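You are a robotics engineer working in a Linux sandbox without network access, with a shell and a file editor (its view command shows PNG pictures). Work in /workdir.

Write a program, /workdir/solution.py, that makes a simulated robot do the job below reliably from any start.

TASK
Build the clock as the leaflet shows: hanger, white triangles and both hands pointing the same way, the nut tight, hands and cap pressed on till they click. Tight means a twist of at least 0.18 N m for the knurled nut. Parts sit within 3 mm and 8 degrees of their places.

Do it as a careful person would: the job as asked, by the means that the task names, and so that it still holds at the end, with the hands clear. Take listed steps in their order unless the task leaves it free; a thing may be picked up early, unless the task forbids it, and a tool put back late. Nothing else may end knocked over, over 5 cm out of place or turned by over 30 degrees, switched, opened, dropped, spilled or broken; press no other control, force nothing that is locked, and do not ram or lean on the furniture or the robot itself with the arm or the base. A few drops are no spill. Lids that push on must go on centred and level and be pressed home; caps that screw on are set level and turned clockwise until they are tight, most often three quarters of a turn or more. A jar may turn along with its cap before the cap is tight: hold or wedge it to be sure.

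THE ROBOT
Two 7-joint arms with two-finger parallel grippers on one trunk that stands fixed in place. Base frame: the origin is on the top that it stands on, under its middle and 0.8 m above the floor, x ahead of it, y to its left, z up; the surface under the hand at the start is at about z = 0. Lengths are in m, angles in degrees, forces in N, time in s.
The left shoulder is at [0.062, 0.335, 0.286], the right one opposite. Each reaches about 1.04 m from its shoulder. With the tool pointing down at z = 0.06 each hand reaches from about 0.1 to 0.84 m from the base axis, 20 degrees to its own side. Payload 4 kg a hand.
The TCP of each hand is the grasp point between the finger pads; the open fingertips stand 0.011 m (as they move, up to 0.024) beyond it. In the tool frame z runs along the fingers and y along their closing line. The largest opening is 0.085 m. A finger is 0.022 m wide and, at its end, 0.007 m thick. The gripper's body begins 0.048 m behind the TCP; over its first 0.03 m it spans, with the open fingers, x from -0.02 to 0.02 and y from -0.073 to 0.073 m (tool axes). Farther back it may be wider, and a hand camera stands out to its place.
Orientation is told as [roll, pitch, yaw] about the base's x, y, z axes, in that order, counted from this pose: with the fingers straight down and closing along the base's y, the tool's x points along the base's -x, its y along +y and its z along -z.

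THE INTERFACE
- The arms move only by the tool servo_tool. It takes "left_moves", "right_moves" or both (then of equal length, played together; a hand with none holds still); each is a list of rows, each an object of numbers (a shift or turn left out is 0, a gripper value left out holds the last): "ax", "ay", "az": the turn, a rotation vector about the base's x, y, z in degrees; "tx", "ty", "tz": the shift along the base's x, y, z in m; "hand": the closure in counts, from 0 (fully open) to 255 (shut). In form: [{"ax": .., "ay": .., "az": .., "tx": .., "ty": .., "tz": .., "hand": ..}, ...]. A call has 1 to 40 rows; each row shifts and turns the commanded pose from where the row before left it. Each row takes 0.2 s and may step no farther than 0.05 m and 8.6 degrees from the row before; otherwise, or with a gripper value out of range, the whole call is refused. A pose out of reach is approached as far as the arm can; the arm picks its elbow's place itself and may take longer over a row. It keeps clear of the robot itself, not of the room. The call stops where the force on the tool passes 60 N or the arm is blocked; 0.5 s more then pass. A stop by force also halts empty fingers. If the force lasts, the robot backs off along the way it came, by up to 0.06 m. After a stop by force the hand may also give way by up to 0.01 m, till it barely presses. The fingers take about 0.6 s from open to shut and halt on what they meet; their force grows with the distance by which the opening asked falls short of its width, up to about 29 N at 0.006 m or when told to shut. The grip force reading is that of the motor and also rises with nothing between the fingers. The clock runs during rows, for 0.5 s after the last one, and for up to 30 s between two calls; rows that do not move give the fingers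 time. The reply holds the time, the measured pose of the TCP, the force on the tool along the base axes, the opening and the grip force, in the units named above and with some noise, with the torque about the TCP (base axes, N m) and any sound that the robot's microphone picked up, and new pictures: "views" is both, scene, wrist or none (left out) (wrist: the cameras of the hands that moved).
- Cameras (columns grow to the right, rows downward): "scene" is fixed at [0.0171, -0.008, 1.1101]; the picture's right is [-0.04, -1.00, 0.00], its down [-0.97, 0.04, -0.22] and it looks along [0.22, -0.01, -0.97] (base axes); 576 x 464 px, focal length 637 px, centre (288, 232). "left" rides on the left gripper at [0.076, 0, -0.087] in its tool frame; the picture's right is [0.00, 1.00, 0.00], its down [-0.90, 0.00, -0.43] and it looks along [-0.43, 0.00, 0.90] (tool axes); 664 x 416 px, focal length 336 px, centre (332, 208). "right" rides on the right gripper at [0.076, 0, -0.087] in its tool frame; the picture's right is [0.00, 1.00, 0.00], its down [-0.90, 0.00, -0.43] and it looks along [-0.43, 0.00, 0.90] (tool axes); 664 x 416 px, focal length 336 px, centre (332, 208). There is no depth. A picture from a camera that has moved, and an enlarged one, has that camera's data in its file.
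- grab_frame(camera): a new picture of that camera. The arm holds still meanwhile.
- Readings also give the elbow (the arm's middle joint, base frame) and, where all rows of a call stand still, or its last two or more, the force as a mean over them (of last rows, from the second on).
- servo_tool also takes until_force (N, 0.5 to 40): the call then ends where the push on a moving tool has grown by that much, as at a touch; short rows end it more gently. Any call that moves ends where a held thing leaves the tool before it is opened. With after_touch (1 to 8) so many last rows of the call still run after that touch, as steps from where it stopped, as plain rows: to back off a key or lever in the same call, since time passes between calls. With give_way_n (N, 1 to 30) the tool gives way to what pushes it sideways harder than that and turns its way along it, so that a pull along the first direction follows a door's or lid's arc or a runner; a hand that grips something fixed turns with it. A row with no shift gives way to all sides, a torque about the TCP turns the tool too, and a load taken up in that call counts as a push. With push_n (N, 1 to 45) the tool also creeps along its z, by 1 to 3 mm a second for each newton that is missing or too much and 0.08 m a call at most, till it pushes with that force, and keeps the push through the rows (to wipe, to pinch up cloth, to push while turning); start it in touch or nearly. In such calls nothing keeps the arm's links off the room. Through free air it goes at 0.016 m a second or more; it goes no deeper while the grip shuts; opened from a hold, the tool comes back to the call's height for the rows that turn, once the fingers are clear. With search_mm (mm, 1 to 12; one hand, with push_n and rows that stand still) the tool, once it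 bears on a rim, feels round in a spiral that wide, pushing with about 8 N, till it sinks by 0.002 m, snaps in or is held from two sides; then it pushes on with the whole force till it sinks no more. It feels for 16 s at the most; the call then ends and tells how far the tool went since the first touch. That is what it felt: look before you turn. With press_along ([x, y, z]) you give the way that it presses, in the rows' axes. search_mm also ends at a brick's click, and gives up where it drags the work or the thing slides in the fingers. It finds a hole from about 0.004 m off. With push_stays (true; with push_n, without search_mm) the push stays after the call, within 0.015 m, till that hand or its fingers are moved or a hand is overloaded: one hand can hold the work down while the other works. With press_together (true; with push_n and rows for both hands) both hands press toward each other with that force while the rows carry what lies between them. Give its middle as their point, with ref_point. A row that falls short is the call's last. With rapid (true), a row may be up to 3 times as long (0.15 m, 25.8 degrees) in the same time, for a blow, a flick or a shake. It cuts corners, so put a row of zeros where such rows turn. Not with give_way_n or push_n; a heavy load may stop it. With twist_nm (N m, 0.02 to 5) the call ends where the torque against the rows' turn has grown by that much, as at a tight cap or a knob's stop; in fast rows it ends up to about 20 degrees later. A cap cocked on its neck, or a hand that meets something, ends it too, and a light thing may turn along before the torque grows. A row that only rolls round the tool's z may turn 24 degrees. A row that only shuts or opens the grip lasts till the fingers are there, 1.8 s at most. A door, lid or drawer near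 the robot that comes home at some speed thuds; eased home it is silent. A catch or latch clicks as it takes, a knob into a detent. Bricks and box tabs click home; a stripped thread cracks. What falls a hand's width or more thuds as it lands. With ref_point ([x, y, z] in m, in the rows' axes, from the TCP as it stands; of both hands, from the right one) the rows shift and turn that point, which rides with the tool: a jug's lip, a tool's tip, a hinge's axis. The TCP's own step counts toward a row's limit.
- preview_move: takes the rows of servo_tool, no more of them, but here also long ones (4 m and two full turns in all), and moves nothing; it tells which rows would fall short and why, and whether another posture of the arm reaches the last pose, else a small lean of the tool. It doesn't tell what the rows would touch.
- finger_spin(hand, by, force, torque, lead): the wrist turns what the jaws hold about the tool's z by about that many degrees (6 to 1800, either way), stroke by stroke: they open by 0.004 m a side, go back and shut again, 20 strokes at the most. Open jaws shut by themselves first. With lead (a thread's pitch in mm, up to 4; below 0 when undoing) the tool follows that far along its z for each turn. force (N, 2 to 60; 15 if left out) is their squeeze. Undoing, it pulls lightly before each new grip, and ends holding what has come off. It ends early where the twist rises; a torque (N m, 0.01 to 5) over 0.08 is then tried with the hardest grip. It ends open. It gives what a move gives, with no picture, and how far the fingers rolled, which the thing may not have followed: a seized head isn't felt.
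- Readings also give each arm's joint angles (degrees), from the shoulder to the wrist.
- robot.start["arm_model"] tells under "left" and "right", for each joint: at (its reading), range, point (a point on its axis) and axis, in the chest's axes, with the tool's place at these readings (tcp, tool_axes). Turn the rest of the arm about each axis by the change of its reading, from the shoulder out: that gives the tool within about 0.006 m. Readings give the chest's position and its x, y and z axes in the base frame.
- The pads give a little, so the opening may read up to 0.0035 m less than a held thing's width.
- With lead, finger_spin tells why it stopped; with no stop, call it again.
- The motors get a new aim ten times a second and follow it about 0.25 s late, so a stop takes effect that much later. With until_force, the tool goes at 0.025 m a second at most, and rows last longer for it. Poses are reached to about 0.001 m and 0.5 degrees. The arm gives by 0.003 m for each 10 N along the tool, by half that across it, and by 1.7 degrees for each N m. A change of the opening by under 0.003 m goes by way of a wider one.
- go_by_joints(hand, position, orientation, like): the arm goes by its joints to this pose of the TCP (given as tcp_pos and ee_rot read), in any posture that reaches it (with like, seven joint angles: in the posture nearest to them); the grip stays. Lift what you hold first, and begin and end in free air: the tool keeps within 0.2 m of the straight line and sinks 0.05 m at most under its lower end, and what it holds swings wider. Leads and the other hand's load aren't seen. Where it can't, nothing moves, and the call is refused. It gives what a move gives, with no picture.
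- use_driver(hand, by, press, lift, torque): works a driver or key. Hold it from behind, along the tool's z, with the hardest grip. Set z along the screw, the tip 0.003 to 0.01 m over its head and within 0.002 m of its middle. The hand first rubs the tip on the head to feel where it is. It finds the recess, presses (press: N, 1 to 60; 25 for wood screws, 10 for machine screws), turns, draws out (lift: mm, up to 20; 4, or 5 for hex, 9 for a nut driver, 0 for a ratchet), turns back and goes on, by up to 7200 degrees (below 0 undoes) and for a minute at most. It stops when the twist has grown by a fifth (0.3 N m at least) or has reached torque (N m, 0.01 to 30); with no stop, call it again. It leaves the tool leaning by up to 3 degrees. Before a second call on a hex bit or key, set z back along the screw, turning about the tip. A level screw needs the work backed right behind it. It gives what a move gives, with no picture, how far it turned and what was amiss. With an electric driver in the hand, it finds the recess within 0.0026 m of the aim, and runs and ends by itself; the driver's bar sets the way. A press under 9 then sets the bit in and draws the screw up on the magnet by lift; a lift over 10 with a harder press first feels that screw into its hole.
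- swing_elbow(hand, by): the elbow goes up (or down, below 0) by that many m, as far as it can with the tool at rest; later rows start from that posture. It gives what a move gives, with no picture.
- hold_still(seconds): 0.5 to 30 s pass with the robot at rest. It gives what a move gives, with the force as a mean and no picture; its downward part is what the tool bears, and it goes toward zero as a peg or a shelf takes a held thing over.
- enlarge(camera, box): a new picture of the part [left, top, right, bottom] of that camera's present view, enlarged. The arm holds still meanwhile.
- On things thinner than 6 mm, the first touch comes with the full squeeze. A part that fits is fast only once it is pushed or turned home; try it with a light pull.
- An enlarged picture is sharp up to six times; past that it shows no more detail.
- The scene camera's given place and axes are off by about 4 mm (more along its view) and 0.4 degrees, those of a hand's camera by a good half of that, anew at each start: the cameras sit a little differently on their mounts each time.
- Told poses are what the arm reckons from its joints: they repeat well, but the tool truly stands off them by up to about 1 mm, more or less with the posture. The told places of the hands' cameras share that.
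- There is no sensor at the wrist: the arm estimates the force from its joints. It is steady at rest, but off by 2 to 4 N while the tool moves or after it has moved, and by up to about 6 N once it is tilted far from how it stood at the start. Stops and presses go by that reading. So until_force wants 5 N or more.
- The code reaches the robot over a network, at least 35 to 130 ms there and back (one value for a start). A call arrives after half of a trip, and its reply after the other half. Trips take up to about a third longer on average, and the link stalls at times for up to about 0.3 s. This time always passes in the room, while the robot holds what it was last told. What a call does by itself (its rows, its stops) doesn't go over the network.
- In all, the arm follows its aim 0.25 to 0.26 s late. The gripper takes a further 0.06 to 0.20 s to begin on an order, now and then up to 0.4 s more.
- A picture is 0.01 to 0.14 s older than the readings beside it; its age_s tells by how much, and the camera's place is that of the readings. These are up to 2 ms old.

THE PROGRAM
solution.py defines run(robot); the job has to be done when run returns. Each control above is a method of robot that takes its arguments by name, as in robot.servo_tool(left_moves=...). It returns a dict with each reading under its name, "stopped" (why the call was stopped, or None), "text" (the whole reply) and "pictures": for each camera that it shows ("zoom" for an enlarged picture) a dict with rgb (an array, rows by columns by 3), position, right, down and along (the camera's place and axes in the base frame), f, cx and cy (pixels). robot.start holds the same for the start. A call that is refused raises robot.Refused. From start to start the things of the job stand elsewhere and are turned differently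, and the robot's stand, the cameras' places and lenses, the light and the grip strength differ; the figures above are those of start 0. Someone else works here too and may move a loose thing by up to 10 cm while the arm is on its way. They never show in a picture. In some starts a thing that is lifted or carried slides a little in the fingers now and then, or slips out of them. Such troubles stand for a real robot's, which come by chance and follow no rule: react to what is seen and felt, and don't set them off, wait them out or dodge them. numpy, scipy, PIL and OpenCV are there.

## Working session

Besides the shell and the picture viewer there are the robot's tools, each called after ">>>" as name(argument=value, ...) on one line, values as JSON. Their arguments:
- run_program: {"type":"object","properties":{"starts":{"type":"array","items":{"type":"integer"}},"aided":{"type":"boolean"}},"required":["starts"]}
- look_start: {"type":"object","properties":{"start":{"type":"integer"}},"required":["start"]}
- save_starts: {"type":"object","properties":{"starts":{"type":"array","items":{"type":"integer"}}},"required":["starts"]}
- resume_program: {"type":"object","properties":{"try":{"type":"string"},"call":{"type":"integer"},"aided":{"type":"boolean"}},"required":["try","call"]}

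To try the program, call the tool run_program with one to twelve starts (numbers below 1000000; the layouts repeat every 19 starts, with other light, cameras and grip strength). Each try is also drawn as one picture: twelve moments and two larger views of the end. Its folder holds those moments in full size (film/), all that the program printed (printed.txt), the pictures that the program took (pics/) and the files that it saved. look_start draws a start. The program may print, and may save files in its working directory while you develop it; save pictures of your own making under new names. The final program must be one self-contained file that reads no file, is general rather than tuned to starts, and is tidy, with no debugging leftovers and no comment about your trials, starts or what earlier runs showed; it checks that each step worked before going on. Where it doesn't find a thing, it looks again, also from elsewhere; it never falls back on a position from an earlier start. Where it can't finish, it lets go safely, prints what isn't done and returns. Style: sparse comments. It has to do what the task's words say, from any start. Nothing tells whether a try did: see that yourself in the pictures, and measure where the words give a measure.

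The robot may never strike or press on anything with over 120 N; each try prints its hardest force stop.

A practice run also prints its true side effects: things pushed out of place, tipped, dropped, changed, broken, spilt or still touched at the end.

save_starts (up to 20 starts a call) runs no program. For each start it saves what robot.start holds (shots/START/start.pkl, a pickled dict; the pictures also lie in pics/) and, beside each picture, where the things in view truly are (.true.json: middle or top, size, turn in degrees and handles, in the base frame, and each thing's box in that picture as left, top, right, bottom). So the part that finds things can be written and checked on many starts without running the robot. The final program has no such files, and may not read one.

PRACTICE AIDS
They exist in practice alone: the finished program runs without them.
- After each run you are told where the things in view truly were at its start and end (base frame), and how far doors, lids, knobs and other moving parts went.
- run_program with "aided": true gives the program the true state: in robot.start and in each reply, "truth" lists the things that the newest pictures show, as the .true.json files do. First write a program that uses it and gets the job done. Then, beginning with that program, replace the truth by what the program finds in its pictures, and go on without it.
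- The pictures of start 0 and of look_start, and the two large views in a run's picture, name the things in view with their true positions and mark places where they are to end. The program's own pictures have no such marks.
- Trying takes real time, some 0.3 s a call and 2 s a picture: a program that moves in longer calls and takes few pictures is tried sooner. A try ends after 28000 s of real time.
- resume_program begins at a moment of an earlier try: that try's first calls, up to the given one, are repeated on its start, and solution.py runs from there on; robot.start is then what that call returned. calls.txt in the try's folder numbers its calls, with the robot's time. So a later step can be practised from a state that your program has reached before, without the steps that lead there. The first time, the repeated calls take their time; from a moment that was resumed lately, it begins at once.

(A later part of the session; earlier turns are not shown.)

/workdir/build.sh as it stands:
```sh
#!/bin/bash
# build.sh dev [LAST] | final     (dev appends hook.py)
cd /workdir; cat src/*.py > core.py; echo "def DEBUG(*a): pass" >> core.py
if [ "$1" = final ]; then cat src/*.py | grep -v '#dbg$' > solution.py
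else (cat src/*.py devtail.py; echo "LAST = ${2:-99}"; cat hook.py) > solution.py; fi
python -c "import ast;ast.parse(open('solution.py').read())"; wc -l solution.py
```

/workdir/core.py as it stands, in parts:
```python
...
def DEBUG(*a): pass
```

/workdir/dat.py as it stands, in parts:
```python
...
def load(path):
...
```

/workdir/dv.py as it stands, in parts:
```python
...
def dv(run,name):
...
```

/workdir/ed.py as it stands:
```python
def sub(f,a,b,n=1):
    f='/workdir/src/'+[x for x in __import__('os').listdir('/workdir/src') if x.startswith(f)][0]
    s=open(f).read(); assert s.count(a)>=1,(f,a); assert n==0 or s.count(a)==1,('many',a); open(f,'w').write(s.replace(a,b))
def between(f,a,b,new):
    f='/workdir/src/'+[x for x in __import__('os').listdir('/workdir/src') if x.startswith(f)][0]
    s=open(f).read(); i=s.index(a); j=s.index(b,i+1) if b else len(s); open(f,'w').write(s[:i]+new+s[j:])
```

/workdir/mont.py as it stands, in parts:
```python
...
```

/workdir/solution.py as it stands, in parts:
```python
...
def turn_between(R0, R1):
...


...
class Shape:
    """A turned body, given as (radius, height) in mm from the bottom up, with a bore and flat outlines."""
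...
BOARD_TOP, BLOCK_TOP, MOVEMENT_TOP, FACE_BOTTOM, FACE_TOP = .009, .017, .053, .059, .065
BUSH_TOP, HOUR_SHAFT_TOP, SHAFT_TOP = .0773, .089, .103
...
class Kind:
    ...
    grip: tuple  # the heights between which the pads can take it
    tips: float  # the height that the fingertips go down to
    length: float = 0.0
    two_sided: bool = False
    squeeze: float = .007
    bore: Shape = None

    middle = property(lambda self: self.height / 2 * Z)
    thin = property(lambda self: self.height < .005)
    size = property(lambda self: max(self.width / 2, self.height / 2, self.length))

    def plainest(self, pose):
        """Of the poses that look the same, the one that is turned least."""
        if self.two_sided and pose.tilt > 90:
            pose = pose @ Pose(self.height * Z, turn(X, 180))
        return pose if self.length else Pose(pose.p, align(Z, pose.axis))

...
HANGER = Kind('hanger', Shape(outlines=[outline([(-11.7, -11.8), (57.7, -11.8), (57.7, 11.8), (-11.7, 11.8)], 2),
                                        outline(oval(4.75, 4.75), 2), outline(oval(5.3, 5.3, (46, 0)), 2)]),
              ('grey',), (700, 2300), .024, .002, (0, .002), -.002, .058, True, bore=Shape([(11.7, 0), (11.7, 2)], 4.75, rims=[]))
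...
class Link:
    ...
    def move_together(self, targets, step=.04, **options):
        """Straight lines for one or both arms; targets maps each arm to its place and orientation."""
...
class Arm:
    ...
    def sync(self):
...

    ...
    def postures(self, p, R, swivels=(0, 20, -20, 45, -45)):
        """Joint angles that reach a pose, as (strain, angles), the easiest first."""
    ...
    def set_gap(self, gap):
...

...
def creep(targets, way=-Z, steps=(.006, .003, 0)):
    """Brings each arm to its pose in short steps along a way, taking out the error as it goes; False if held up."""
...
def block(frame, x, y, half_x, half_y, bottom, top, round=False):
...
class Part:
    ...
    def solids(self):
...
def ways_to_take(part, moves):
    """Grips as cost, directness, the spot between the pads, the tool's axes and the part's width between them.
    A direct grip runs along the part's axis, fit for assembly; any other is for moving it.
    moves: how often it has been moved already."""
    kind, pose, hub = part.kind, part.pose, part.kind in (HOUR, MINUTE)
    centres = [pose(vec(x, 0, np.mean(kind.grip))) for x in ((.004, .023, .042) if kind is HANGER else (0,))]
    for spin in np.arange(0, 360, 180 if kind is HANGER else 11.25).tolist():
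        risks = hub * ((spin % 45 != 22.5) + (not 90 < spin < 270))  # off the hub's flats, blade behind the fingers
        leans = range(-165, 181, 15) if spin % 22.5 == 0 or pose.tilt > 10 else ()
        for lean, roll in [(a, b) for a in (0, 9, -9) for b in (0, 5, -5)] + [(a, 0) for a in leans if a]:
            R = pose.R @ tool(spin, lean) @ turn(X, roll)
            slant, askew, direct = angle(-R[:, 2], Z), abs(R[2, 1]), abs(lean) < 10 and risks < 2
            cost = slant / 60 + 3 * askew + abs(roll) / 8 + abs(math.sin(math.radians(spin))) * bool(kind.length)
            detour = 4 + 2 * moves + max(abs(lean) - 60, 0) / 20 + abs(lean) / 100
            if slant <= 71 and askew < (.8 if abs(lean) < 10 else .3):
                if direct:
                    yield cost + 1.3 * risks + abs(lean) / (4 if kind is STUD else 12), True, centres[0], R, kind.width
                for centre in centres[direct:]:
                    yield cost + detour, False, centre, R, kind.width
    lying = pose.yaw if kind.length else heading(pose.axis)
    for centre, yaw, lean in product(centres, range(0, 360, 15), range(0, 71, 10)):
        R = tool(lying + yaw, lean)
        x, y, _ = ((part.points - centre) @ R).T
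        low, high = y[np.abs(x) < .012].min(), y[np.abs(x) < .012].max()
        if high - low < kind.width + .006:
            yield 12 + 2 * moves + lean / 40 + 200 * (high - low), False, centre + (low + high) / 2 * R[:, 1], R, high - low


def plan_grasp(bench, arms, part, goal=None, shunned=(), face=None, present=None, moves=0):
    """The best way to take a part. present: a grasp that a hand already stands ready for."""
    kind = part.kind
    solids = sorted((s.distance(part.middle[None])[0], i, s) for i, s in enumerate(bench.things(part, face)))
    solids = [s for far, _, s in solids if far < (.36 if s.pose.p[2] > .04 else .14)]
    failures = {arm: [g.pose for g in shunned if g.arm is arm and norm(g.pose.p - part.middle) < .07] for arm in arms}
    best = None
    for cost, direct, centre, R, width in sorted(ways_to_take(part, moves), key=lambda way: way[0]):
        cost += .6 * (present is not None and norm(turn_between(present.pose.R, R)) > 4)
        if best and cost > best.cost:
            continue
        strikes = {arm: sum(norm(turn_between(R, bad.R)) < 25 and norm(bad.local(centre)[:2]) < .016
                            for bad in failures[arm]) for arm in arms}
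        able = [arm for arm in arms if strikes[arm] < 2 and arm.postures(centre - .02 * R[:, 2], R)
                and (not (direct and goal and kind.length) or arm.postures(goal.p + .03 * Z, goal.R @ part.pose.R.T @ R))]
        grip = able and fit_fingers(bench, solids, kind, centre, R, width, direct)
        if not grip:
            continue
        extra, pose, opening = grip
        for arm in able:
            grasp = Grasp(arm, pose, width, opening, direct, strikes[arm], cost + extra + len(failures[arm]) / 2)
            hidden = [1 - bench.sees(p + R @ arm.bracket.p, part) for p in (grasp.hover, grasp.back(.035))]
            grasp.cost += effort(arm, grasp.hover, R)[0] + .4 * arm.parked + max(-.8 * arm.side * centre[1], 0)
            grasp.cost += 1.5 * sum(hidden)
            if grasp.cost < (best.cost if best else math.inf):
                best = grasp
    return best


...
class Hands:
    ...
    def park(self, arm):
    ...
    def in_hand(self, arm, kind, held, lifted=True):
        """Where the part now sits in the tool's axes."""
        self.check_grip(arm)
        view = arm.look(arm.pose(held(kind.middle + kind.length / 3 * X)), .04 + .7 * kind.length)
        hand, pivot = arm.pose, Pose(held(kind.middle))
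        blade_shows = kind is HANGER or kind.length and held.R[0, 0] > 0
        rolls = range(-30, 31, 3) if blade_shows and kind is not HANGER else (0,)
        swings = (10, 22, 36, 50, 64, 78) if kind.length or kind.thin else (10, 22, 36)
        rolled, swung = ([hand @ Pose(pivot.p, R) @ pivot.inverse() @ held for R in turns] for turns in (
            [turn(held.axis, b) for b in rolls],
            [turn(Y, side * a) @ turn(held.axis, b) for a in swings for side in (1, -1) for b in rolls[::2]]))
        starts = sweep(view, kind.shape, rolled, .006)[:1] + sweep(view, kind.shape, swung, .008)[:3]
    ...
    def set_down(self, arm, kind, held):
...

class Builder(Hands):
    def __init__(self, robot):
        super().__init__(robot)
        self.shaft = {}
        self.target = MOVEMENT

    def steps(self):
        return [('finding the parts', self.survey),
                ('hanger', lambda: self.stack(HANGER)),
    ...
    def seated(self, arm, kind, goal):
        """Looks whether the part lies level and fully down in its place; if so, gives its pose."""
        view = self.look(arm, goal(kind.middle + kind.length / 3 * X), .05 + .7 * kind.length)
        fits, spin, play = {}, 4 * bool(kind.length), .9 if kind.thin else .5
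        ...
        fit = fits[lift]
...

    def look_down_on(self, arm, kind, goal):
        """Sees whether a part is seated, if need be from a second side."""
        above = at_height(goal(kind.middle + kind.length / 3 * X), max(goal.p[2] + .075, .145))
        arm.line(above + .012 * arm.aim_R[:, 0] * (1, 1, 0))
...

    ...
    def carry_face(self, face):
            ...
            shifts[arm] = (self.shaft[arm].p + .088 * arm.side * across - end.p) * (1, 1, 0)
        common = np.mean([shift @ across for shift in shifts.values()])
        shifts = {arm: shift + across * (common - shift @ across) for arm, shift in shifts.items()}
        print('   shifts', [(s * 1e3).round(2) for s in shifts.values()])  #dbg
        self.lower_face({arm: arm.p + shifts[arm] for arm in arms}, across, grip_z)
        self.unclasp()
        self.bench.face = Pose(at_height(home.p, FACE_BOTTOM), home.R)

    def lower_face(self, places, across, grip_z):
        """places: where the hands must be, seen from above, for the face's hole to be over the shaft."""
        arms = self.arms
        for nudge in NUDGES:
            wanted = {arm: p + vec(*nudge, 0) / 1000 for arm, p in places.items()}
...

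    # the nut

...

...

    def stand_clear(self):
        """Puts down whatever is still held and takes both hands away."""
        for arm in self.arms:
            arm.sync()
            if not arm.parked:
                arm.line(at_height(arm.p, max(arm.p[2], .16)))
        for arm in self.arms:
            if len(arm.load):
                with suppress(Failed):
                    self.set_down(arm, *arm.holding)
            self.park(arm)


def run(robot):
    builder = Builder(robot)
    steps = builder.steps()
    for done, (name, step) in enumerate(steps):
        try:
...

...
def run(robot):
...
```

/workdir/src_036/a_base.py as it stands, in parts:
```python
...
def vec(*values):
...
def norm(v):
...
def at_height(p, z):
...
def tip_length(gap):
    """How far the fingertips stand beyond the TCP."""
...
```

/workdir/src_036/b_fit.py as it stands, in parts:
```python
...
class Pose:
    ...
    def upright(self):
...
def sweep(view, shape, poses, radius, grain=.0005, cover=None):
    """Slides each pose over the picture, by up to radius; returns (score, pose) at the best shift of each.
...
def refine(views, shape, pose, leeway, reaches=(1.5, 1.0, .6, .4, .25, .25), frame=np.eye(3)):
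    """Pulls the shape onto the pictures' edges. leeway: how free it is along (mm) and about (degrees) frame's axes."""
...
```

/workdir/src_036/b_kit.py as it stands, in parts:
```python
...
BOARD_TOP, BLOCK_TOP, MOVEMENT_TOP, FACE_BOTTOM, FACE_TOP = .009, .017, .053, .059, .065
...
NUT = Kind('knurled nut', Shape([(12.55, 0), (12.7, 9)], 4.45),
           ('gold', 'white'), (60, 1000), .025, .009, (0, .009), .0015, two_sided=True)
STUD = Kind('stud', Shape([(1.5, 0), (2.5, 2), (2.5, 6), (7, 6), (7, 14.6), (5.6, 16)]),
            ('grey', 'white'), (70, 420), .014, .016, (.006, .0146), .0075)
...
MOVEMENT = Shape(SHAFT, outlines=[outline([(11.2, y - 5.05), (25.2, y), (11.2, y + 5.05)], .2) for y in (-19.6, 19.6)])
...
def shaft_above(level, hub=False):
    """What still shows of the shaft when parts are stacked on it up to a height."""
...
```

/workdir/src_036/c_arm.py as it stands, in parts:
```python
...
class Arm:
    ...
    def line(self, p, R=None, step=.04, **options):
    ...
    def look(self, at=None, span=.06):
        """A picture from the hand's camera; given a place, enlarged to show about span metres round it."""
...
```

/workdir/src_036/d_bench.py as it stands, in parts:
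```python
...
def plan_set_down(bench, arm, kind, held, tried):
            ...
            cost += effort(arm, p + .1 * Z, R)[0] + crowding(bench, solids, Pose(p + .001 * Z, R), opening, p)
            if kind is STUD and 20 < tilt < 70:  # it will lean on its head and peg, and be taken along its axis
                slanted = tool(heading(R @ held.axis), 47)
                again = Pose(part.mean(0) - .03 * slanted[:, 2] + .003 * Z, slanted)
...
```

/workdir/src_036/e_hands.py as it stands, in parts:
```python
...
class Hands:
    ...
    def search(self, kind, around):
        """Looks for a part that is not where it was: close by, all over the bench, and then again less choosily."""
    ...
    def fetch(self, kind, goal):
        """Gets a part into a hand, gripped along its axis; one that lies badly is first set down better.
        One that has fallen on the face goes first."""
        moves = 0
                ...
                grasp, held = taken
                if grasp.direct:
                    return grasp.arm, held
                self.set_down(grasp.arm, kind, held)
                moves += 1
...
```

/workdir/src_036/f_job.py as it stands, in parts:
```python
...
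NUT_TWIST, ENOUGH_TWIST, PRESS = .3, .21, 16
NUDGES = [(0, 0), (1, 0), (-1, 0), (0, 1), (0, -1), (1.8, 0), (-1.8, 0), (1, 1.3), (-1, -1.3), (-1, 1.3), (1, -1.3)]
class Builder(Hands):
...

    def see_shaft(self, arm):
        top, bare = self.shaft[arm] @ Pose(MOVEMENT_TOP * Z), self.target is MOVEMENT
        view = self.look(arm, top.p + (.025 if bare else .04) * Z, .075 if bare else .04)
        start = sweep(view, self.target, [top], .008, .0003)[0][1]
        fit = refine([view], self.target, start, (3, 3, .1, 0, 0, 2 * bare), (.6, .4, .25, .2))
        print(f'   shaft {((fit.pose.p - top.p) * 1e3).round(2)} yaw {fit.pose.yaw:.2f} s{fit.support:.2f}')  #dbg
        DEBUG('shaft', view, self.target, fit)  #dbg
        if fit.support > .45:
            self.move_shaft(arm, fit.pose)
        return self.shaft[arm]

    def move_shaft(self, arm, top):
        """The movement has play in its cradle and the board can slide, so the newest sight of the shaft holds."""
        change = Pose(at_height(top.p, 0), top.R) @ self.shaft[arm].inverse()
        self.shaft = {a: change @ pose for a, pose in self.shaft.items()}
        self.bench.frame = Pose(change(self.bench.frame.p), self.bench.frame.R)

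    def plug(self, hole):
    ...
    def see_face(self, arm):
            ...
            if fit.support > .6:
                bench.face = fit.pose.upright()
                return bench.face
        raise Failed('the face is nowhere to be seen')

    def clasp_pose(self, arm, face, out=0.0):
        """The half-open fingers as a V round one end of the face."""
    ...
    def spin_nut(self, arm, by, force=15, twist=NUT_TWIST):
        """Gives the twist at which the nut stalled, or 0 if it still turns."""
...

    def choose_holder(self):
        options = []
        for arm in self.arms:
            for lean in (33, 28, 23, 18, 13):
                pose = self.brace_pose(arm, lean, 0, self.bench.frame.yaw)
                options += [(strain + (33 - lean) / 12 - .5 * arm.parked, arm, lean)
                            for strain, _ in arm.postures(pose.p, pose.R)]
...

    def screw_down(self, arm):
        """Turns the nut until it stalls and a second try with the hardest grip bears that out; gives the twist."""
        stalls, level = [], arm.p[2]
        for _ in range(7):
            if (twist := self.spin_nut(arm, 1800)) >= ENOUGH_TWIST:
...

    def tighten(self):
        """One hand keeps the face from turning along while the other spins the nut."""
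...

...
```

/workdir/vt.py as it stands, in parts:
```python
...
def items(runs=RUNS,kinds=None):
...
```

```bash
cd /workdir && python - <<'E'
import glob,json,re
c={}
for f in glob.glob('/workdir/shots/**/*.true.json',recursive=True):
    t=json.load(open(f)); t=t if isinstance(t,list) else t.get('things',t)
    s=int(re.search(r'shots/(\d+)',f)[1])%19
    for x in t:
        if x.get('name')=='poured clock face':
            if not c: print(x)
            m=next(v for k,v in x.items() if isinstance(v,list) and len(v)==3); c[s]=(round(m[0]-.065,3),round(m[1]-.2,3))
print(sorted(c.items()))
E
grep -h "   shaft" runs/036*/log.txt | grep -oE "s0\.[0-9]" | sort | uniq -c; grep -h "   shaft" runs/036*/log.txt | grep -E "s0\.[0-5]"; grep -h "   nut " runs/036*/log.txt | grep -oE "s0\.[0-9]" | sort | uniq -c
```

```text
{'name': 'poured clock face', 'centre': [0.4, 0.14, 0.062], 'size': [0.21, 0.144, 0.006], 'yaw': -90.0, 'tilt': 0, 'foot_top_z': [0.059, 0.065], 'box': [143, 236, 234, 324]}
[(0, (0.335, -0.11)), (1, (0.335, -0.16)), (2, (0.285, -0.06)), (3, (0.335, -0.06)), (4, (0.285, -0.01)), (5, (0.335, -0.06)), (6, (0.335, -0.01)), (7, (0.335, 0.04)), (8, (0.335, -0.16)), (9, (0.285, -0.11)), (10, (0.335, 0.04)), (11, (0.335, -0.16)), (12, (0.335, -0.06)), (13, (0.285, -0.01)), (14, (0.335, -0.06)), (15, (0.335, 0.14)), (16, (0.335, 0.04)), (17, (0.335, 0.04)), (18, (0.335, -0.11))]
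      1 s0.1
      1 s0.2
      3 s0.3
      3 s0.4
     12 s0.5
     21 s0.6
     45 s0.7
     24 s0.8
   shaft [ 0.48 -1.3  -0.  ] yaw 0.17 s0.57
   shaft [ 0.21 -0.2  -0.  ] yaw 0.12 s0.47
   shaft [-0.21  0.11 -0.  ] yaw 0.03 s0.59
   shaft [-0.01 -0.69  0.  ] yaw -0.03 s0.57
   shaft [0.36 0.54 0.  ] yaw 0.03 s0.42
   shaft [ 0.02  0.08 -0.  ] yaw -0.08 s0.54
   shaft [0.33 0.16 0.  ] yaw -0.08 s0.51
   shaft [-0.15  0.18 -0.  ] yaw 0.10 s0.59
   shaft [-0.14  0.22  0.  ] yaw 0.10 s0.48
   shaft [-0.29 -0.08 -0.  ] yaw 0.10 s0.56
   shaft [-0.2  0.3  0. ] yaw 0.10 s0.58
   shaft [-0.81  0.07 -0.  ] yaw -0.09 s0.55
   shaft [-0.37 -0.4  -0.  ] yaw -0.03 s0.59
   shaft [-0.14 -0.23  0.  ] yaw -0.11 s0.52
   shaft [-0.12 -0.1   0.  ] yaw -0.11 s0.57
   shaft [3.43 1.51 0.  ] yaw 0.09 s0.31
   shaft [ 3.57  2.09 -0.  ] yaw 0.09 s0.31
   shaft [-6.04 -4.75 -0.  ] yaw 0.09 s0.15
   shaft [-3.67  9.44  0.  ] yaw -0.04 s0.30
   shaft [-2.9   9.69  0.  ] yaw -0.04 s0.28
      1 s0.1
      1 s0.2
      1 s0.5
      4 s0.6
     19 s0.7
```

```bash
cd /workdir && ls runs/036_start156/dbg | grep -E "(shaft|nut).*jpg" | tr '\n' ' '; grep -n "   shaft" runs/036_start156/log.txt; grep -B3 -A3 "s0.42" runs/036*/log.txt | grep -E "shaft.*s0.42"
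```

```text
005_shaft.jpg 012_shaft.jpg 030_shaft.jpg 037_shaft.jpg 041_shaft.jpg 042_nut.jpg 043_shaft.jpg 044_nut.jpg 046_shaft.jpg 047_nut.jpg 048_shaft.jpg 049_nut.jpg 119_shaft.jpg 136_shaft.jpg 35:   shaft [-0.21  0.21  0.01] yaw -0.06 s0.81
49:   shaft [0.49 0.57 0.  ] yaw -0.04 s0.82
87:   shaft [-0.11 -0.3  -0.  ] yaw 0.09 s0.80
101:   shaft [ 0.24 -0.    0.  ] yaw 0.09 s0.79
110:   shaft [-0.36 -0.71 -0.  ] yaw 0.09 s0.64
120:   shaft [3.43 1.51 0.  ] yaw 0.09 s0.31
123:   shaft [ 3.57  2.09 -0.  ] yaw 0.09 s0.31
137:   shaft [-6.04 -4.75 -0.  ] yaw 0.09 s0.15
295:   shaft [-3.67  9.44  0.  ] yaw -0.04 s0.30
339:   shaft [-2.9   9.69  0.  ] yaw -0.04 s0.28
runs/036_start146/log.txt:   shaft [0.36 0.54 0.  ] yaw 0.03 s0.42
```

```bash
cd /workdir && python mont.py v/m.png 3 0.7 runs/036_start156/dbg/{043_shaft,044_nut,046_shaft,048_shaft,119_shaft}.jpg $(grep -l "" runs/036_start146/dbg/*shaft.jpg | tail -2 | head -1)
```

```text
(no output)
```

View /workdir/v/m.png

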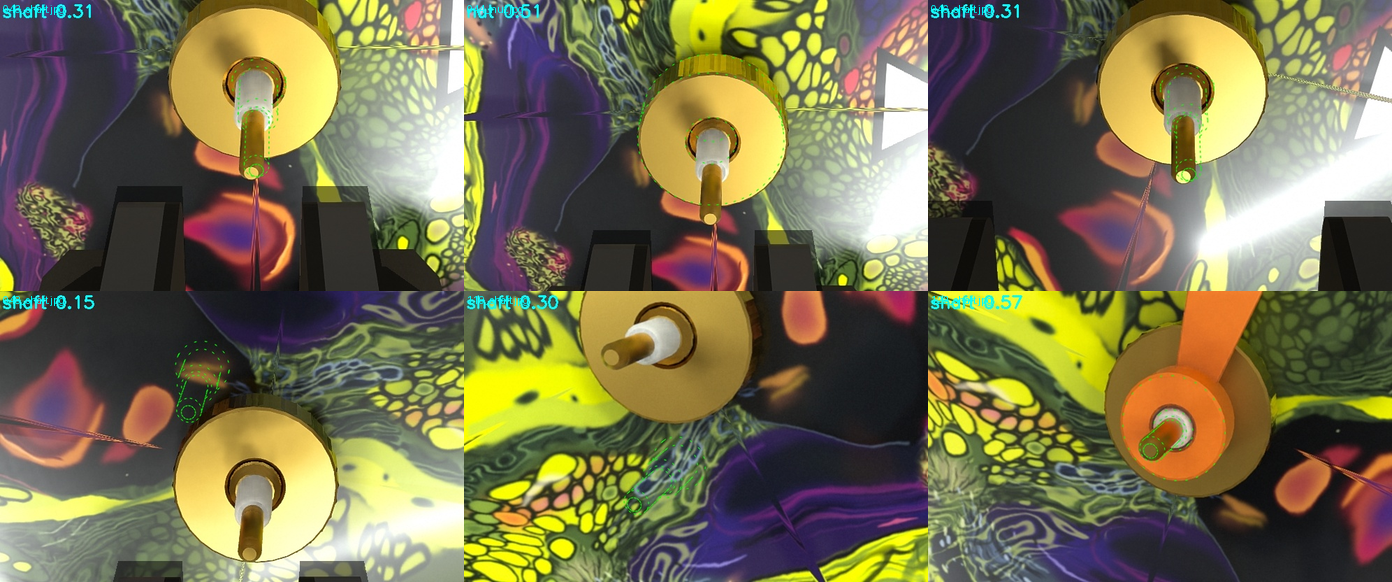

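```bash
cd /workdir && python - <<'E'
from ed import *
between('f_job',"    def see_shaft(self, arm):","    def move_shaft(self, arm, top):",'''    def see_shaft(self, arm):
        """Finds the shaft near where it was, or else farther off."""
        top, bare = self.shaft[arm] @ Pose(MOVEMENT_TOP * Z), self.target is MOVEMENT
        for radius, enough in ((.008, .41), (.025, .45)):
            view = self.look(arm, top.p + (.025 if bare else .04) * Z, (.059 if bare else .024) + 2 * radius)
            pose = top
            for within in (radius, radius / 4, .001):
                pose = sweep(view, self.target, [pose], within, .0003)[0][1]
            fit = refine([view], self.target, pose, (3, 3, .1, 0, 0, 2 * bare), (.6, .4, .25, .2))
            print(f'   shaft {((fit.pose.p - top.p) * 1e3).round(2)} yaw {fit.pose.yaw:.2f} s{fit.support:.2f}')  #dbg
            DEBUG('shaft', view, self.target, fit)  #dbg
            if fit.support > enough:
                self.move_shaft(arm, fit.pose)
                break
        return self.shaft[arm]

''')
sub('f_job','''                bench.face = fit.pose.upright()
                return bench.face
''','''                bench.face = fit.pose.upright()
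                if self.target is not MOVEMENT and norm((bench.face.p - self.shaft[arm].p)[:2]) > .004:
                    self.move_shaft(arm, Pose(bench.face.p, self.shaft[arm].R))
                return bench.face
''')
sub('f_job',"strain + (33 - lean) / 12 - .5 * arm.parked","strain + (33 - lean) / 4 - .5 * arm.parked")
sub('f_job','''    def choose_holder(self):
''','''    def choose_holder(self):
        """The farther the holding hand leans away, the more room the other has for its strokes."""
''')
between('f_job',"        stalls, level = [], arm.p[2]\n","    def tighten(self):",'''        stalls, place = [], arm.p
        for _ in range(7):
            twist = self.spin_nut(arm, 1800)
            if norm((arm.p - place)[:2]) > .005 or arm.p[2] > place[2] + .005:
                return 0
            if twist >= ENOUGH_TWIST:
                stalls.append(twist)
                if len(stalls) > 1 or self.spin_nut(arm, 40, 60, ENOUGH_TWIST):
                    break
            place = at_height(place, max(place[2] - .002, FACE_TOP + .004 + tip_length(NUT.width)))
            if arm.p[2] > place[2] + .001:
                arm.line(at_height(arm.aim, place[2]), step=.003)
        return max(stalls, default=0)

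''')
sub('f_job','''        """Turns the nut until it stalls and a second try with the hardest grip bears that out; gives the twist."""''',
'''        """Turns the nut until it stalls and a second try with the hardest grip bears that out.
        Gives the twist, or 0 if it never stalled or the hand strayed off it."""''')
sub('e_hands','''                if grasp.direct:
                    return grasp.arm, held
''','''                if grasp.direct and not (kind is STUD and part.pose.leans and moves < 5):
                    return grasp.arm, held
''')
sub('e_hands','''        """Gets a part into a hand, gripped along its axis; one that lies badly is first set down better.
        One that has fallen on the face goes first."""''','''        """Gets a part into a hand, gripped along its axis. One that lies badly is first set down better; a stud is
        stood up, since its peg can't be seen in the hand. One that has fallen on the face goes first."""''')
sub('d_bench',"            if kind is STUD and 20 < tilt < 70:  # it will lean on its head and peg, and be taken along its axis\n","            if kind is STUD and 20 < tilt < 110:  # it will be taken again from the side of its head\n")
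E
./build.sh dev; cat dv.py; sed -n '/DONE knurled/,/DONE tight/p' runs/036_start1{45,46,47,48,49,50,51,52,53,54,55}/log.txt | grep -E "spin \[|   nut " | sed -E "s/\['.*'\]//; s/\[\".*\"\]//" | cut -c1-60 | awk '/nut/{printf "\n%s",$0;next}{printf " %s %s %s|",$3,$4,$5}'
```

```text
2378 solution.py
from st import *
def dv(run,name):
    d=pickle.load(open(glob.glob(f'/workdir/runs/{run}/dbg/{name}*.pkl')[0],'rb'))
    R=d['told'][1]
    v=View(dict(rgb=cv2.imdecode(d['rgb'],1),f=d['f'],cx=d['centre'][0]+.5,cy=d['centre'][1]+.5,position=d['told'][0],right=R[:,0],down=R[:,1],along=R[:,2]),np.zeros(6),d['ground'])
    v.camera=Pose(*d['camera']); v.hidden=cv2.imdecode(d['hidden'],0); return v,Pose(*d['pose'])
import json
def pv(run,name,b,arm=None):
    "a saved program picture as a View, with the mount of the arm of builder b"
    f=glob.glob(f'/workdir/runs/{run}/pics/{name}*.json')[0]; j=json.load(open(f)); j['rgb']=cv2.imread(f[:-4]+'png')[...,::-1].copy()
    a=b.arms[arm=='right']
    return View(j,a.mount,a.ground)
def draw(v,shape,pose,out='v/t.png'):
    im=np.ascontiguousarray(v.rgb).copy(); im[v.hidden>0]//=2
    if pose is not None:
      _,px,w,_=v.trace(shape,pose)
      for p,ww in zip(px,w): cv2.line(im,tuple(np.clip((p-ww*1.5)*16,-1e6,1e6).astype(int)),tuple(np.clip((p+ww*1.5)*16,-1e6,1e6).astype(int)),(0,255,0),1,cv2.LINE_AA,4)
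    cv2.imwrite(out,im[...,::-1]); return out

   nut [ 0.335  -0.0607  0.0714] s0.71 0.3342 -0.0595 0.095| 0.3352 -0.0593 0.0942]| 0.3355 -0.0589 0.0946]| 0.3354 -0.059 0.0947]|
   nut [ 0.3358 -0.059   0.0647] s0.69
   nut [ 0.2839 -0.0126  0.0696] s0.63 0.2854 -0.0097 0.0929]| 0.2849 -0.0109 0.0917]| 0.2851 -0.0107 0.0914]| 0.2852 -0.0107 0.0914]|
   nut [ 0.2849 -0.0119  0.0654] s0.67
   nut [ 0.3346 -0.0584  0.0731] s0.78 0.3354 -0.0601 0.0957]| 0.3354 -0.0608 0.0949]| 0.3357 -0.0605 0.0946]| 0.3353 -0.0598 0.0945]|
   nut [ 0.3349 -0.0592  0.0656] s0.74
   nut [0.3328 0.1412 0.0719] s0.70 0.1403 0.0941] -140| 0.1402 0.0925] -140| 0.1401 0.0914] -70| 0.1404 0.091 ]|
   nut [0.3333 0.1405 0.0664] s0.73
   nut [0.3354 0.039  0.0721] s0.68 0.0399 0.0956] -160| 0.0399 0.0938] -160| 0.0398 0.0942] -15| 0.0392 0.094 ]|
   nut [0.335  0.039  0.0659] s0.73
   nut [0.3328 0.0403 0.0722] s0.75 0.0389 0.0944] -160| 0.0389 0.0938] -160| 0.0401 0.0934] -100| 0.0403 0.0935] -102|
   nut [0.3326 0.0401 0.0662] s0.73
   nut [ 0.3348 -0.1104  0.0716] s0.71 0.3355 -0.1106 0.0937]| 0.3347 -0.1104 0.0916]| 0.3347 -0.1105 0.0915]| 0.3349 -0.1106 0.0914]|
   nut [ 0.335  -0.11    0.0663] s0.71
   nut [ 0.3366 -0.1098  0.0732] s0.76 0.3349 -0.11 0.0963]| 0.3354 -0.1105 0.0933]| 0.3355 -0.1103 0.0931]| 0.3355 -0.1099 0.0927]|
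   nut [ 0.3362 -0.11    0.0655] s0.74
   nut [ 0.3337 -0.161   0.0719] s0.75 0.3354 -0.1602 0.0957]| 0.3357 -0.1607 0.0935]| 0.3355 -0.1606 0.0933]| 0.3354 -0.1605 0.0932]|
   nut [ 0.3344 -0.1601  0.0651] s0.71
   nut [ 0.2847 -0.0617  0.0719] s0.73 0.2851 -0.0604 0.0944]| 0.2852 -0.061 0.0923]| 0.2848 -0.0611 0.0908]| 0.2847 -0.0614 0.0902]|
   nut [ 0.2842 -0.0619  0.0658] s0.73
   nut [ 0.3347 -0.0593  0.0733] s0.78 0.3348 -0.0595 0.0951]| 0.3352 -0.0594 0.0939]| 0.3354 -0.0593 0.094| 0.3351 -0.0587 0.0941]|
   nut [ 0.3349 -0.0593  0.066 ] s0.72
```

```bash
cd /workdir && cat > t_shaft.py <<'E'
from dv import *
import re,time
rng=np.random.default_rng(0); res=[]; t0=time.time()
def fit_(view,shape,top,radius,bare):
    pose=top
    for within in (radius,radius/4,.001): pose=sweep(view,shape,[pose],within,.0003)[0][1]
    return refine([view],shape,pose,(3,3,.1,0,0,2*bare),(.6,.4,.25,.2))
for s in range(145,156):
    files=sorted(glob.glob(f'runs/036_start{s}/dbg/*shaft.pkl'))
    L=open(f'runs/036_start{s}/log.txt').read().split('\n'); done=0; ks=[]
    for l in L:
        if l.startswith('DONE'): done+=1
        if l.startswith('   shaft'): ks.append(done)
    out=[]
    for f,k in zip(files,ks):
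        shape=MOVEMENT if k<5 else shaft_above(.075) if k<14 else shaft_above(.0872,True) if k==14 else shaft_above(.098,True)
        v,pose=dv(f'036_start{s}',f.split('/')[-1][:3])
        r=[]
        for d,radius in ((.001,.008),(.005,.008),(.014,.025)):
            a=rng.uniform(0,6.28); top=Pose(pose.p+d*vec(math.cos(a),math.sin(a),0),pose.R)
            ft=fit_(v,shape,top,radius,k<5); e=norm(ft.pose.p-pose.p)*1e3
            r.append((e,ft.support))
            if e>.3 or ft.support<.46: out.append(f'k{k} d{d*1e3:.0f} e{e:.1f} s{ft.support:.2f}')
        res.append(r)
    print(s,len(files),out,flush=True)
print(time.time()-t0)
for n in ('043','046','048','119','136'):
    v,pose=dv('036_start156',n); top=Pose(vec(.2852,-.010,.053),pose.R)
    for radius in (.008,.025):
        ft=fit_(v,shaft_above(.075),top,radius,False); print(n,radius,ft.pose.p,round(ft.support,2))
E
timeout 500 python t_shaft.py
```

```text
145 9 ['k15 d5 e0.3 s0.69', 'k15 d14 e0.4 s0.69']
146 9 ['k7 d1 e0.5 s0.69', 'k7 d5 e0.5 s0.69', 'k14 d14 e0.3 s0.60', 'k15 d1 e0.5 s0.65', 'k15 d5 e0.5 s0.47']
147 9 ['k7 d5 e0.5 s0.69', 'k7 d14 e0.5 s0.69', 'k15 d5 e0.3 s0.64', 'k15 d14 e0.4 s0.68']
148 10 ['k7 d1 e0.5 s0.64', 'k15 d5 e0.3 s0.52', 'k15 d14 e0.3 s0.59']
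149 9 ['k15 d1 e0.3 s0.64', 'k15 d5 e0.4 s0.49', 'k15 d14 e0.4 s0.57']
150 9 ['k7 d1 e0.3 s0.57', 'k7 d5 e0.3 s0.58', 'k7 d1 e0.6 s0.69', 'k7 d14 e0.6 s0.69', 'k15 d1 e0.4 s0.78', 'k15 d5 e0.4 s0.59']
151 9 ['k7 d5 e0.5 s0.67', 'k14 d5 e0.4 s0.68', 'k15 d1 e0.1 s0.43']
152 9 ['k7 d1 e0.4 s0.68', 'k7 d5 e0.4 s0.66', 'k7 d14 e0.4 s0.66', 'k15 d1 e0.3 s0.71']
153 9 ['k14 d5 e0.3 s0.60', 'k14 d14 e0.3 s0.60', 'k15 d1 e0.3 s0.52', 'k15 d14 e0.4 s0.62']
154 9 ['k6 d14 e14.6 s0.22']
155 9 ['k5 d14 e19.3 s0.26', 'k15 d1 e0.5 s0.47', 'k15 d14 e0.5 s0.55']
9.03089714050293
043 0.008 [ 0.2879 -0.0088  0.053 ] 0.71
043 0.025 [ 0.2879 -0.0088  0.053 ] 0.71
046 0.008 [ 0.2881 -0.0084  0.053 ] 0.68
046 0.025 [ 0.2881 -0.0084  0.053 ] 0.68
048 0.008 [ 0.2801 -0.0146  0.053 ] 0.21
048 0.025 [ 0.2989 -0.0078  0.053 ] 0.66
119 0.008 [ 0.2825 -0.0064  0.053 ] 0.33
119 0.025 [ 0.2975 -0.0076  0.053 ] 0.74
136 0.008 [ 0.2819 -0.0021  0.053 ] 0.31
136 0.025 [ 0.2982 -0.0074  0.053 ] 0.76
```

```bash
cd /workdir && cat > t_shaft2.py <<'E'
from dv import *
import re,time
rng=np.random.default_rng(0); t0=time.time()
def one(view,shape,top,radius,bare):
    pose=top
    for within in (radius,radius/4,.001): pose=sweep(view,shape,[pose],within,.0003)[0][1]
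    return refine([view],shape,pose,(3,3,.1,0,0,2*bare),(.6,.4,.25,.2))
def old(view,shape,top,radius,bare):
    return refine([view],shape,sweep(view,shape,[top],radius,.0003)[0][1],(3,3,.1,0,0,2*bare),(.6,.4,.25,.2))
def grid(view,shape,top,radius,bare):
    pose=top
    for within in (radius,radius/4): pose=sweep(view,shape,[pose],within,.0003)[0][1]
    return max((refine([view],shape,Pose(pose.p+vec(*n,0)*.0004,pose.R),(3,3,.1,0,0,2*bare),(.6,.4,.25,.2)) for n in NUDGES[:5]),key=lambda f:f.gain)
res={f:[] for f in (old,one,grid)}
for s in range(145,156):
    files=sorted(glob.glob(f'runs/036_start{s}/dbg/*shaft.pkl'))
    L=open(f'runs/036_start{s}/log.txt').read().split('\n'); done=0; ks=[]
    for l in L:
        if l.startswith('DONE'): done+=1
        if l.startswith('   shaft'): ks.append(done)
    for f,k in zip(files,ks):
        shape=MOVEMENT if k<5 else shaft_above(.075) if k<14 else shaft_above(.0872,True) if k==14 else shaft_above(.098,True)
        v,pose=dv(f'036_start{s}',f.split('/')[-1][:3])
        tops=[Pose(pose.p+vec(*rng.normal(0,.001,2),0),pose.R) for _ in range(5)]
        for fn in res:
            F=[fn(v,shape,t,.008,k<5) for t in tops]; P=np.array([x.pose.p for x in F])
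            res[fn].append((k,norm(P.std(0))*1e3,np.mean([x.support for x in F]),min(x.support for x in F),norm(P.mean(0)-pose.p)*1e3))
for fn,r in res.items():
    r=np.array(r); print(fn.__name__)
    for k in np.unique(r[:,0]): q=r[r[:,0]==k]; print('  ',k,q[:,1:].mean(0).round(3),'min s',q[:,3].min().round(2),'max sd',q[:,1].max().round(2))
print(time.time()-t0)
E
timeout 500 python t_shaft2.py
```

```text
old
   1.0 [0.001 0.818 0.817 0.005] min s 0.77 max sd 0.01
   2.0 [0.004 0.799 0.797 0.007] min s 0.74 max sd 0.02
   5.0 [0.108 0.727 0.621 0.042] min s 0.3 max sd 0.43
   6.0 [0.095 0.723 0.6   0.066] min s 0.27 max sd 0.31
   7.0 [0.163 0.625 0.581 0.185] min s 0.27 max sd 0.28
   13.0 [0.16  0.688 0.547 0.102] min s 0.31 max sd 0.32
   14.0 [0.194 0.61  0.539 0.175] min s 0.4 max sd 0.31
   15.0 [0.248 0.608 0.492 0.237] min s 0.39 max sd 0.57
one
   1.0 [0.001 0.817 0.816 0.005] min s 0.76 max sd 0.01
   2.0 [0.002 0.799 0.798 0.006] min s 0.74 max sd 0.01
   5.0 [0.004 0.771 0.767 0.008] min s 0.69 max sd 0.01
   6.0 [0.001 0.768 0.767 0.002] min s 0.72 max sd 0.0
   7.0 [0.109 0.639 0.632 0.144] min s 0.54 max sd 0.29
   13.0 [0.033 0.73  0.716 0.035] min s 0.67 max sd 0.11
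   14.0 [0.077 0.638 0.609 0.101] min s 0.54 max sd 0.17
   15.0 [0.171 0.605 0.498 0.195] min s 0.4 max sd 0.25
grid
   1.0 [0.001 0.819 0.818 0.006] min s 0.77 max sd 0.0
   2.0 [0.006 0.802 0.8   0.009] min s 0.75 max sd 0.03
   5.0 [0.013 0.777 0.773 0.012] min s 0.69 max sd 0.05
   6.0 [0.006 0.771 0.769 0.005] min s 0.72 max sd 0.03
   7.0 [0.032 0.646 0.643 0.067] min s 0.54 max sd 0.19
   13.0 [0.029 0.74  0.73  0.047] min s 0.69 max sd 0.07
   14.0 [0.041 0.668 0.659 0.087] min s 0.6 max sd 0.15
   15.0 [0.073 0.705 0.686 0.269] min s 0.58 max sd 0.22
41.08196520805359
```

```bash
cd /workdir && python - <<'E'
from ed import *
between('f_job',"    def see_shaft(self, arm):","    def move_shaft(self, arm, top):",'''    def see_shaft(self, arm):
        """Finds the shaft near where it was, or else farther off."""
        top, bare = self.shaft[arm] @ Pose(MOVEMENT_TOP * Z), self.target is MOVEMENT
        for radius in (.008, .025):
            view = self.look(arm, top.p + (.025 if bare else .04) * Z, (.059 if bare else .024) + 2 * radius)
            near = top
            for within in (radius, radius / 4):
                near = sweep(view, self.target, [near], within, .0003)[0][1]
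            starts = [Pose(near.p + .0004 * vec(*nudge, 0), near.R) for nudge in NUDGES[:5]]
            fit = max((refine([view], self.target, start, (3, 3, .1, 0, 0, 2 * bare), (.6, .4, .25, .2))
                       for start in starts), key=lambda f: f.gain)
            print(f'   shaft {((fit.pose.p - top.p) * 1e3).round(2)} yaw {fit.pose.yaw:.2f} s{fit.support:.2f}')  #dbg
            DEBUG('shaft', view, self.target, fit)  #dbg
            if fit.support > .46:
                self.move_shaft(arm, fit.pose)
                break
        return self.shaft[arm]

''')
E
./build.sh final && awk 'length>120{print FILENAME":"FNR": "length": "$0}' src/*.py | grep -v '#dbg$'; grep -n "def see_shaft" src/f_job.py; grep -n "sys\.\|DEBUG\|dbg" solution.py
```

```text
2282 solution.py
src/b_kit.py:48: 130:               ('grey',), (700, 2300), .024, .002, (0, .002), -.002, .058, True, bore=Shape([(11.7, 0), (11.7, 2)], 4.75, rims=[]))
src/b_kit.py:63: 125: CAP = Kind('cap', Shape([(6.5, 0), (6.5, 8), (5.2, 9.6), (3, 10.6), (0, 11)], rims=[(6.5, 0), (2, 0), (6.5, 5.1), (6.5, 8)]),
src/c_arm.py:230: 122:         if not next(iter(targets)).link.move_together(aims)[0] or any((arm.aim - arm.p) @ way > .0022 for arm in targets):
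src/d_bench.py:67: 123:             solids.append(block(self.pose, kind.length / 2, 0, kind.length / 2, .012 if kind is HANGER else .006, 0, .002))
src/d_bench.py:220: 121:     return np.interp(spare, (-.002, -.0002, 0, .002, .01), (16, 9, 2.2, .8, 0)) + 6 * np.clip(1 - clutter / .012, 0, 1.5)
src/d_bench.py:248: 124:             yield 12 + 2 * moves + lean / 40 + 200 * (high - low), False, centre + (low + high) / 2 * R[:, 1], R, high - low
src/d_bench.py:265: 122:                 and (not (direct and goal and kind.length) or arm.postures(goal.p + .03 * Z, goal.R @ part.pose.R.T @ R))]
src/e_hands.py:50: 123:         misses = [np.r_[want.p - got.p, turn_between(got.R, want.R)] for want, got in ((start, path[0]), (goal, path[-1]))]
src/e_hands.py:183: 125:         if not part.placed and any(p.placed and p.kind is part.kind and norm(p.middle - part.middle) < .006 for p in others):
src/e_hands.py:232: 123:         view = self.look(arm, part.pose(kind.middle + kind.length / 3 * X), .045 + .8 * kind.length, part.middle[2] + .007)
src/f_job.py:210: 121:             down = threaded if kind is STUD else short < .0025  # a stud drops the rest of the way: a push tips the clock
src/f_job.py:489: 127:             for z in ((SHAFT_TOP + .004, BUSH_TOP + .008) if nudge == NUDGES[0] else ()) + (BUSH_TOP + .005, BUSH_TOP + .0015):
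src/f_job.py:492: 123:                 self.link.move_together({arm: (at_height(arm.aim + .85 * (e + across * (common - e @ across)), z + grip_z),
src/f_job.py:495: 124:                 self.link.move_together({arm: (at_height(arm.aim, FACE_BOTTOM - .002 + grip_z), arm.aim_R) for arm in arms},
src/f_job.py:557: 128:         creep({arm: Pose(at_height(self.shaft[arm].p, nut.pose.p[2] + .002 + tip_length(NUT.width)), R)}, steps=(.012, .004, 0))
116:    def see_shaft(self, arm):
```

```bash
cd /workdir && python - <<'E'
from ed import *
sub('b_kit',".058, True, bore=Shape([(11.7, 0), (11.7, 2)], 4.75, rims=[]))",".058, True,\n              bore=Shape([(11.7, 0), (11.7, 2)], 4.75, rims=[]))")
sub('b_kit',"(3, 10.6), (0, 11)], rims=[(6.5, 0), (2, 0), (6.5, 5.1), (6.5, 8)]),","(3, 10.6), (0, 11)],\n                        rims=[(6.5, 0), (2, 0), (6.5, 5.1), (6.5, 8)]),")
sub('c_arm',"        if not next(iter(targets)).link.move_together(aims)[0] or any((arm.aim - arm.p) @ way > .0022 for arm in targets):\n",
"        arrived = next(iter(targets)).link.move_together(aims)[0]\n        if not arrived or any((arm.aim - arm.p) @ way > .0022 for arm in targets):\n")
sub('d_bench',"            solids.append(block(self.pose, kind.length / 2, 0, kind.length / 2, .012 if kind is HANGER else .006, 0, .002))\n",
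"            half_width = .012 if kind is HANGER else .006\n            solids.append(block(self.pose, kind.length / 2, 0, kind.length / 2, half_width, 0, .002))\n")
sub('d_bench',"    return np.interp(spare, (-.002, -.0002, 0, .002, .01), (16, 9, 2.2, .8, 0)) + 6 * np.clip(1 - clutter / .012, 0, 1.5)\n",
"    tightness = np.interp(spare, (-.002, -.0002, 0, .002, .01), (16, 9, 2.2, .8, 0))\n    return tightness + 6 * np.clip(1 - clutter / .012, 0, 1.5)\n")
sub('d_bench',"""        if high - low < kind.width + .006:
            yield 12 + 2 * moves + lean / 40 + 200 * (high - low), False, centre + (low + high) / 2 * R[:, 1], R, high - low
""","""        if (width := high - low) < kind.width + .006:
            yield 12 + 2 * moves + lean / 40 + 200 * width, False, centre + (low + high) / 2 * R[:, 1], R, width
""")
sub('d_bench',"""        able = [arm for arm in arms if strikes[arm] < 2 and arm.postures(centre - .02 * R[:, 2], R)
                and (not (direct and goal and kind.length) or arm.postures(goal.p + .03 * Z, goal.R @ part.pose.R.T @ R))]
""","""        able = [arm for arm in arms if strikes[arm] < 2 and arm.postures(centre - .02 * R[:, 2], R)]
        if direct and goal and kind.length:
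            able = [arm for arm in able if arm.postures(goal.p + .03 * Z, goal.R @ part.pose.R.T @ R)]
""")
sub('e_hands',"        misses = [np.r_[want.p - got.p, turn_between(got.R, want.R)] for want, got in ((start, path[0]), (goal, path[-1]))]\n",
"        misses = [np.r_[want.p - got.p, turn_between(got.R, want.R)]\n                  for want, got in ((start, path[0]), (goal, path[-1]))]\n")
sub('e_hands',"        if not part.placed and any(p.placed and p.kind is part.kind and norm(p.middle - part.middle) < .006 for p in others):\n",
"        fitted = [p for p in others if p.placed and p.kind is part.kind]\n        if not part.placed and any(norm(p.middle - part.middle) < .006 for p in fitted):\n")
sub('e_hands',"        view = self.look(arm, part.pose(kind.middle + kind.length / 3 * X), .045 + .8 * kind.length, part.middle[2] + .007)\n",
"        view = self.look(arm, part.pose(kind.bulk), .045 + .8 * kind.length, part.middle[2] + .007)\n")
sub('e_hands',"arm.pose(held(kind.middle + kind.length / 3 * X))","arm.pose(held(kind.bulk))")
sub('f_job',"view = self.look(arm, goal(kind.middle + kind.length / 3 * X),","view = self.look(arm, goal(kind.bulk),")
sub('f_job',"at_height(goal(kind.middle + kind.length / 3 * X),","at_height(goal(kind.bulk),")
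sub('b_kit',"    thin = property(","    bulk = property(lambda self: self.middle + self.length / 3 * X)\n    thin = property(")
sub('f_job',"  # a stud drops the rest of the way: a push tips the clock","  # a push on a stud would tip the clock")
between('f_job',"        arms = self.arms\n        for nudge in NUDGES:","    # the nut",'''        def heights(z):
            return {arm: (at_height(arm.aim, z + grip_z), arm.aim_R) for arm in self.arms}

        levels = (SHAFT_TOP + .004, BUSH_TOP + .008, BUSH_TOP + .005, BUSH_TOP + .0015)
        for tries, nudge in enumerate(NUDGES):
            for z in levels[2 * bool(tries):]:
                errors = {arm: p + vec(*nudge, 0) / 1000 - arm.p for arm, p in places.items()}
                aims = {arm: at_height(arm.aim + .85 * e, z + grip_z) for arm, e in evened(errors, across).items()}
                self.link.move_together({arm: (p, arm.aim_R) for arm, p in aims.items()}, .01)
            for _ in range(2):
                self.link.move_together(heights(FACE_BOTTOM - .002), until_force=6)
                short = np.mean([arm.p[2] for arm in self.arms]) - grip_z - FACE_BOTTOM
                print(f'   lower {nudge} short {short * 1e3:.1f}', [arm.force for arm in self.arms])  #dbg
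                if short < .002:
                    return
                if abs(short + FACE_BOTTOM - BUSH_TOP) < .003:
                    break
            self.link.move_together(heights(BUSH_TOP + .008))

''')
sub('f_job',"""        common = np.mean([shift @ across for shift in shifts.values()])
        shifts = {arm: shift + across * (common - shift @ across) for arm, shift in shifts.items()}
        print('   shifts', [(s * 1e3).round(2) for s in shifts.values()])  #dbg
        self.lower_face({arm: arm.p + shifts[arm] for arm in arms}, across, grip_z)
""","""        print('   shifts', [(s * 1e3).round(2) for s in shifts.values()])  #dbg
        self.lower_face({arm: arm.p + shift for arm, shift in evened(shifts, across).items()}, across, grip_z)
""")
sub('f_job',"\n\nclass Builder(Hands):",'''

def evened(shifts, across):
    """Gives both hands the same shift along the line between them, so that their squeeze stays as it is."""
    common = np.mean([shift @ across for shift in shifts.values()])
    return {arm: shift + across * (common - shift @ across) for arm, shift in shifts.items()}


class Builder(Hands):''')
sub('f_job',"        creep({arm: Pose(at_height(self.shaft[arm].p, nut.pose.p[2] + .002 + tip_length(NUT.width)), R)}, steps=(.012, .004, 0))\n",
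"        level = nut.pose.p[2] + .002 + tip_length(NUT.width)\n        creep({arm: Pose(at_height(self.shaft[arm].p, level), R)}, steps=(.012, .004, 0))\n")
between('f_job',"    def stand_clear(self):","def run(robot):",'''    def stand_clear(self):
        """Puts down whatever is still held and takes both hands away."""
        for arm in self.arms:
            arm.sync()
            if not arm.parked and arm.p[2] < .16:
                if not len(arm.load):
                    arm.set_gap(arm.gap + .012)
                arm.line(at_height(arm.p, .16))
        for arm in self.arms:
            with suppress(Failed):
                if len(arm.load):
                    self.set_down(arm, *arm.holding)
            with suppress(Failed):
                self.park(arm)


''')
E
./build.sh final && awk 'length>120{print FNR": "length": "$0}' solution.py; python lint.py solution.py; grep -n "#" solution.py | grep -v "# -----" | cut -c1-150; sed -n '/def carry_face/,/# the nut/p' solution.py; tail -32 solution.py
```

```text
2299 solution.py
undefined set()
unused {'run'} set()
self attrs unknown set()
long []
447:    area: tuple  # of its patch of colour, mm2
450:    grip: tuple  # the heights between which the pads can take it
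451:    tips: float  # the height that the fingertips go down to
1111:        risks = hub * ((spin % 45 != 22.5) + (not 90 < spin < 270))  # off the hub's flats, blade behind the fingers
1220:            if kind is STUD and 20 < tilt < 110:  # it will be taken again from the side of its head
1262:    # moving
1324:    # looking
1509:        margin = .15 if kind is STEEL else .04  # tipped the other way, a plain ring looks much the same
1523:    # handling
1713:    # getting to know the bench
1783:    # putting parts in their places
1882:            down = threaded if kind is STUD else short < .0025  # a push on a stud would tip the clock
2045:    # the face
2161:    # the nut
    def carry_face(self, face):
        arms, grip_z = self.arms, np.mean([arm.p[2] for arm in self.arms]) - face.p[2]
        home = self.bench.seat(SHAFT_TOP + .009)
        for stop in (Pose(at_height(face.p, home.p[2]), face.R), home):
            face = self.move_face(face, stop)
        across, shifts = home.R[:, 1], {}
        for arm in arms:
            end = self.see_hole(arm, face, .088 * arm.side * Y) or face @ Pose(.088 * arm.side * Y)
            shifts[arm] = (self.shaft[arm].p + .088 * arm.side * across - end.p) * (1, 1, 0)
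        self.lower_face({arm: arm.p + shift for arm, shift in evened(shifts, across).items()}, across, grip_z)
        self.unclasp()
        self.bench.face = Pose(at_height(home.p, FACE_BOTTOM), home.R)

    def lower_face(self, places, across, grip_z):
        """places: where the hands must be, seen from above, for the face's hole to be over the shaft."""
        def heights(z):
            return {arm: (at_height(arm.aim, z + grip_z), arm.aim_R) for arm in self.arms}

        levels = (SHAFT_TOP + .004, BUSH_TOP + .008, BUSH_TOP + .005, BUSH_TOP + .0015)
        for tries, nudge in enumerate(NUDGES):
            for z in levels[2 * bool(tries):]:
                errors = {arm: p + vec(*nudge, 0) / 1000 - arm.p for arm, p in places.items()}
                aims = {arm: at_height(arm.aim + .85 * e, z + grip_z) for arm, e in evened(errors, across).items()}
                self.link.move_together({arm: (p, arm.aim_R) for arm, p in aims.items()}, .01)
            for _ in range(2):
                self.link.move_together(heights(FACE_BOTTOM - .002), until_force=6)
                short = np.mean([arm.p[2] for arm in self.arms]) - grip_z - FACE_BOTTOM
                if short < .002:
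                    return
                if abs(short + FACE_BOTTOM - BUSH_TOP) < .003:
                    break
            self.link.move_together(heights(BUSH_TOP + .008))

    # the nut
            if self.clasp(face):
                self.move_face(face, Pose(face.p, turn(Z, -error - np.sign(error)) @ face.R))
                self.unclasp()
        raise Failed('the face will not point the right way')

    def stand_clear(self):
        """Puts down whatever is still held and takes both hands away."""
        for arm in self.arms:
            arm.sync()
            if not arm.parked and arm.p[2] < .16:
                if not len(arm.load):
                    arm.set_gap(arm.gap + .012)
                arm.line(at_height(arm.p, .16))
        for arm in self.arms:
            with suppress(Failed):
                if len(arm.load):
                    self.set_down(arm, *arm.holding)
            with suppress(Failed):
                self.park(arm)


def run(robot):
    builder = Builder(robot)
    steps = builder.steps()
    for done, (name, step) in enumerate(steps):
        try:
            step()
        except Exception as failure:
            print(f'{failure}; not done:', ', '.join(name for name, _ in steps[done:]))
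            break
        print('done:', name)
    builder.stand_clear()
```

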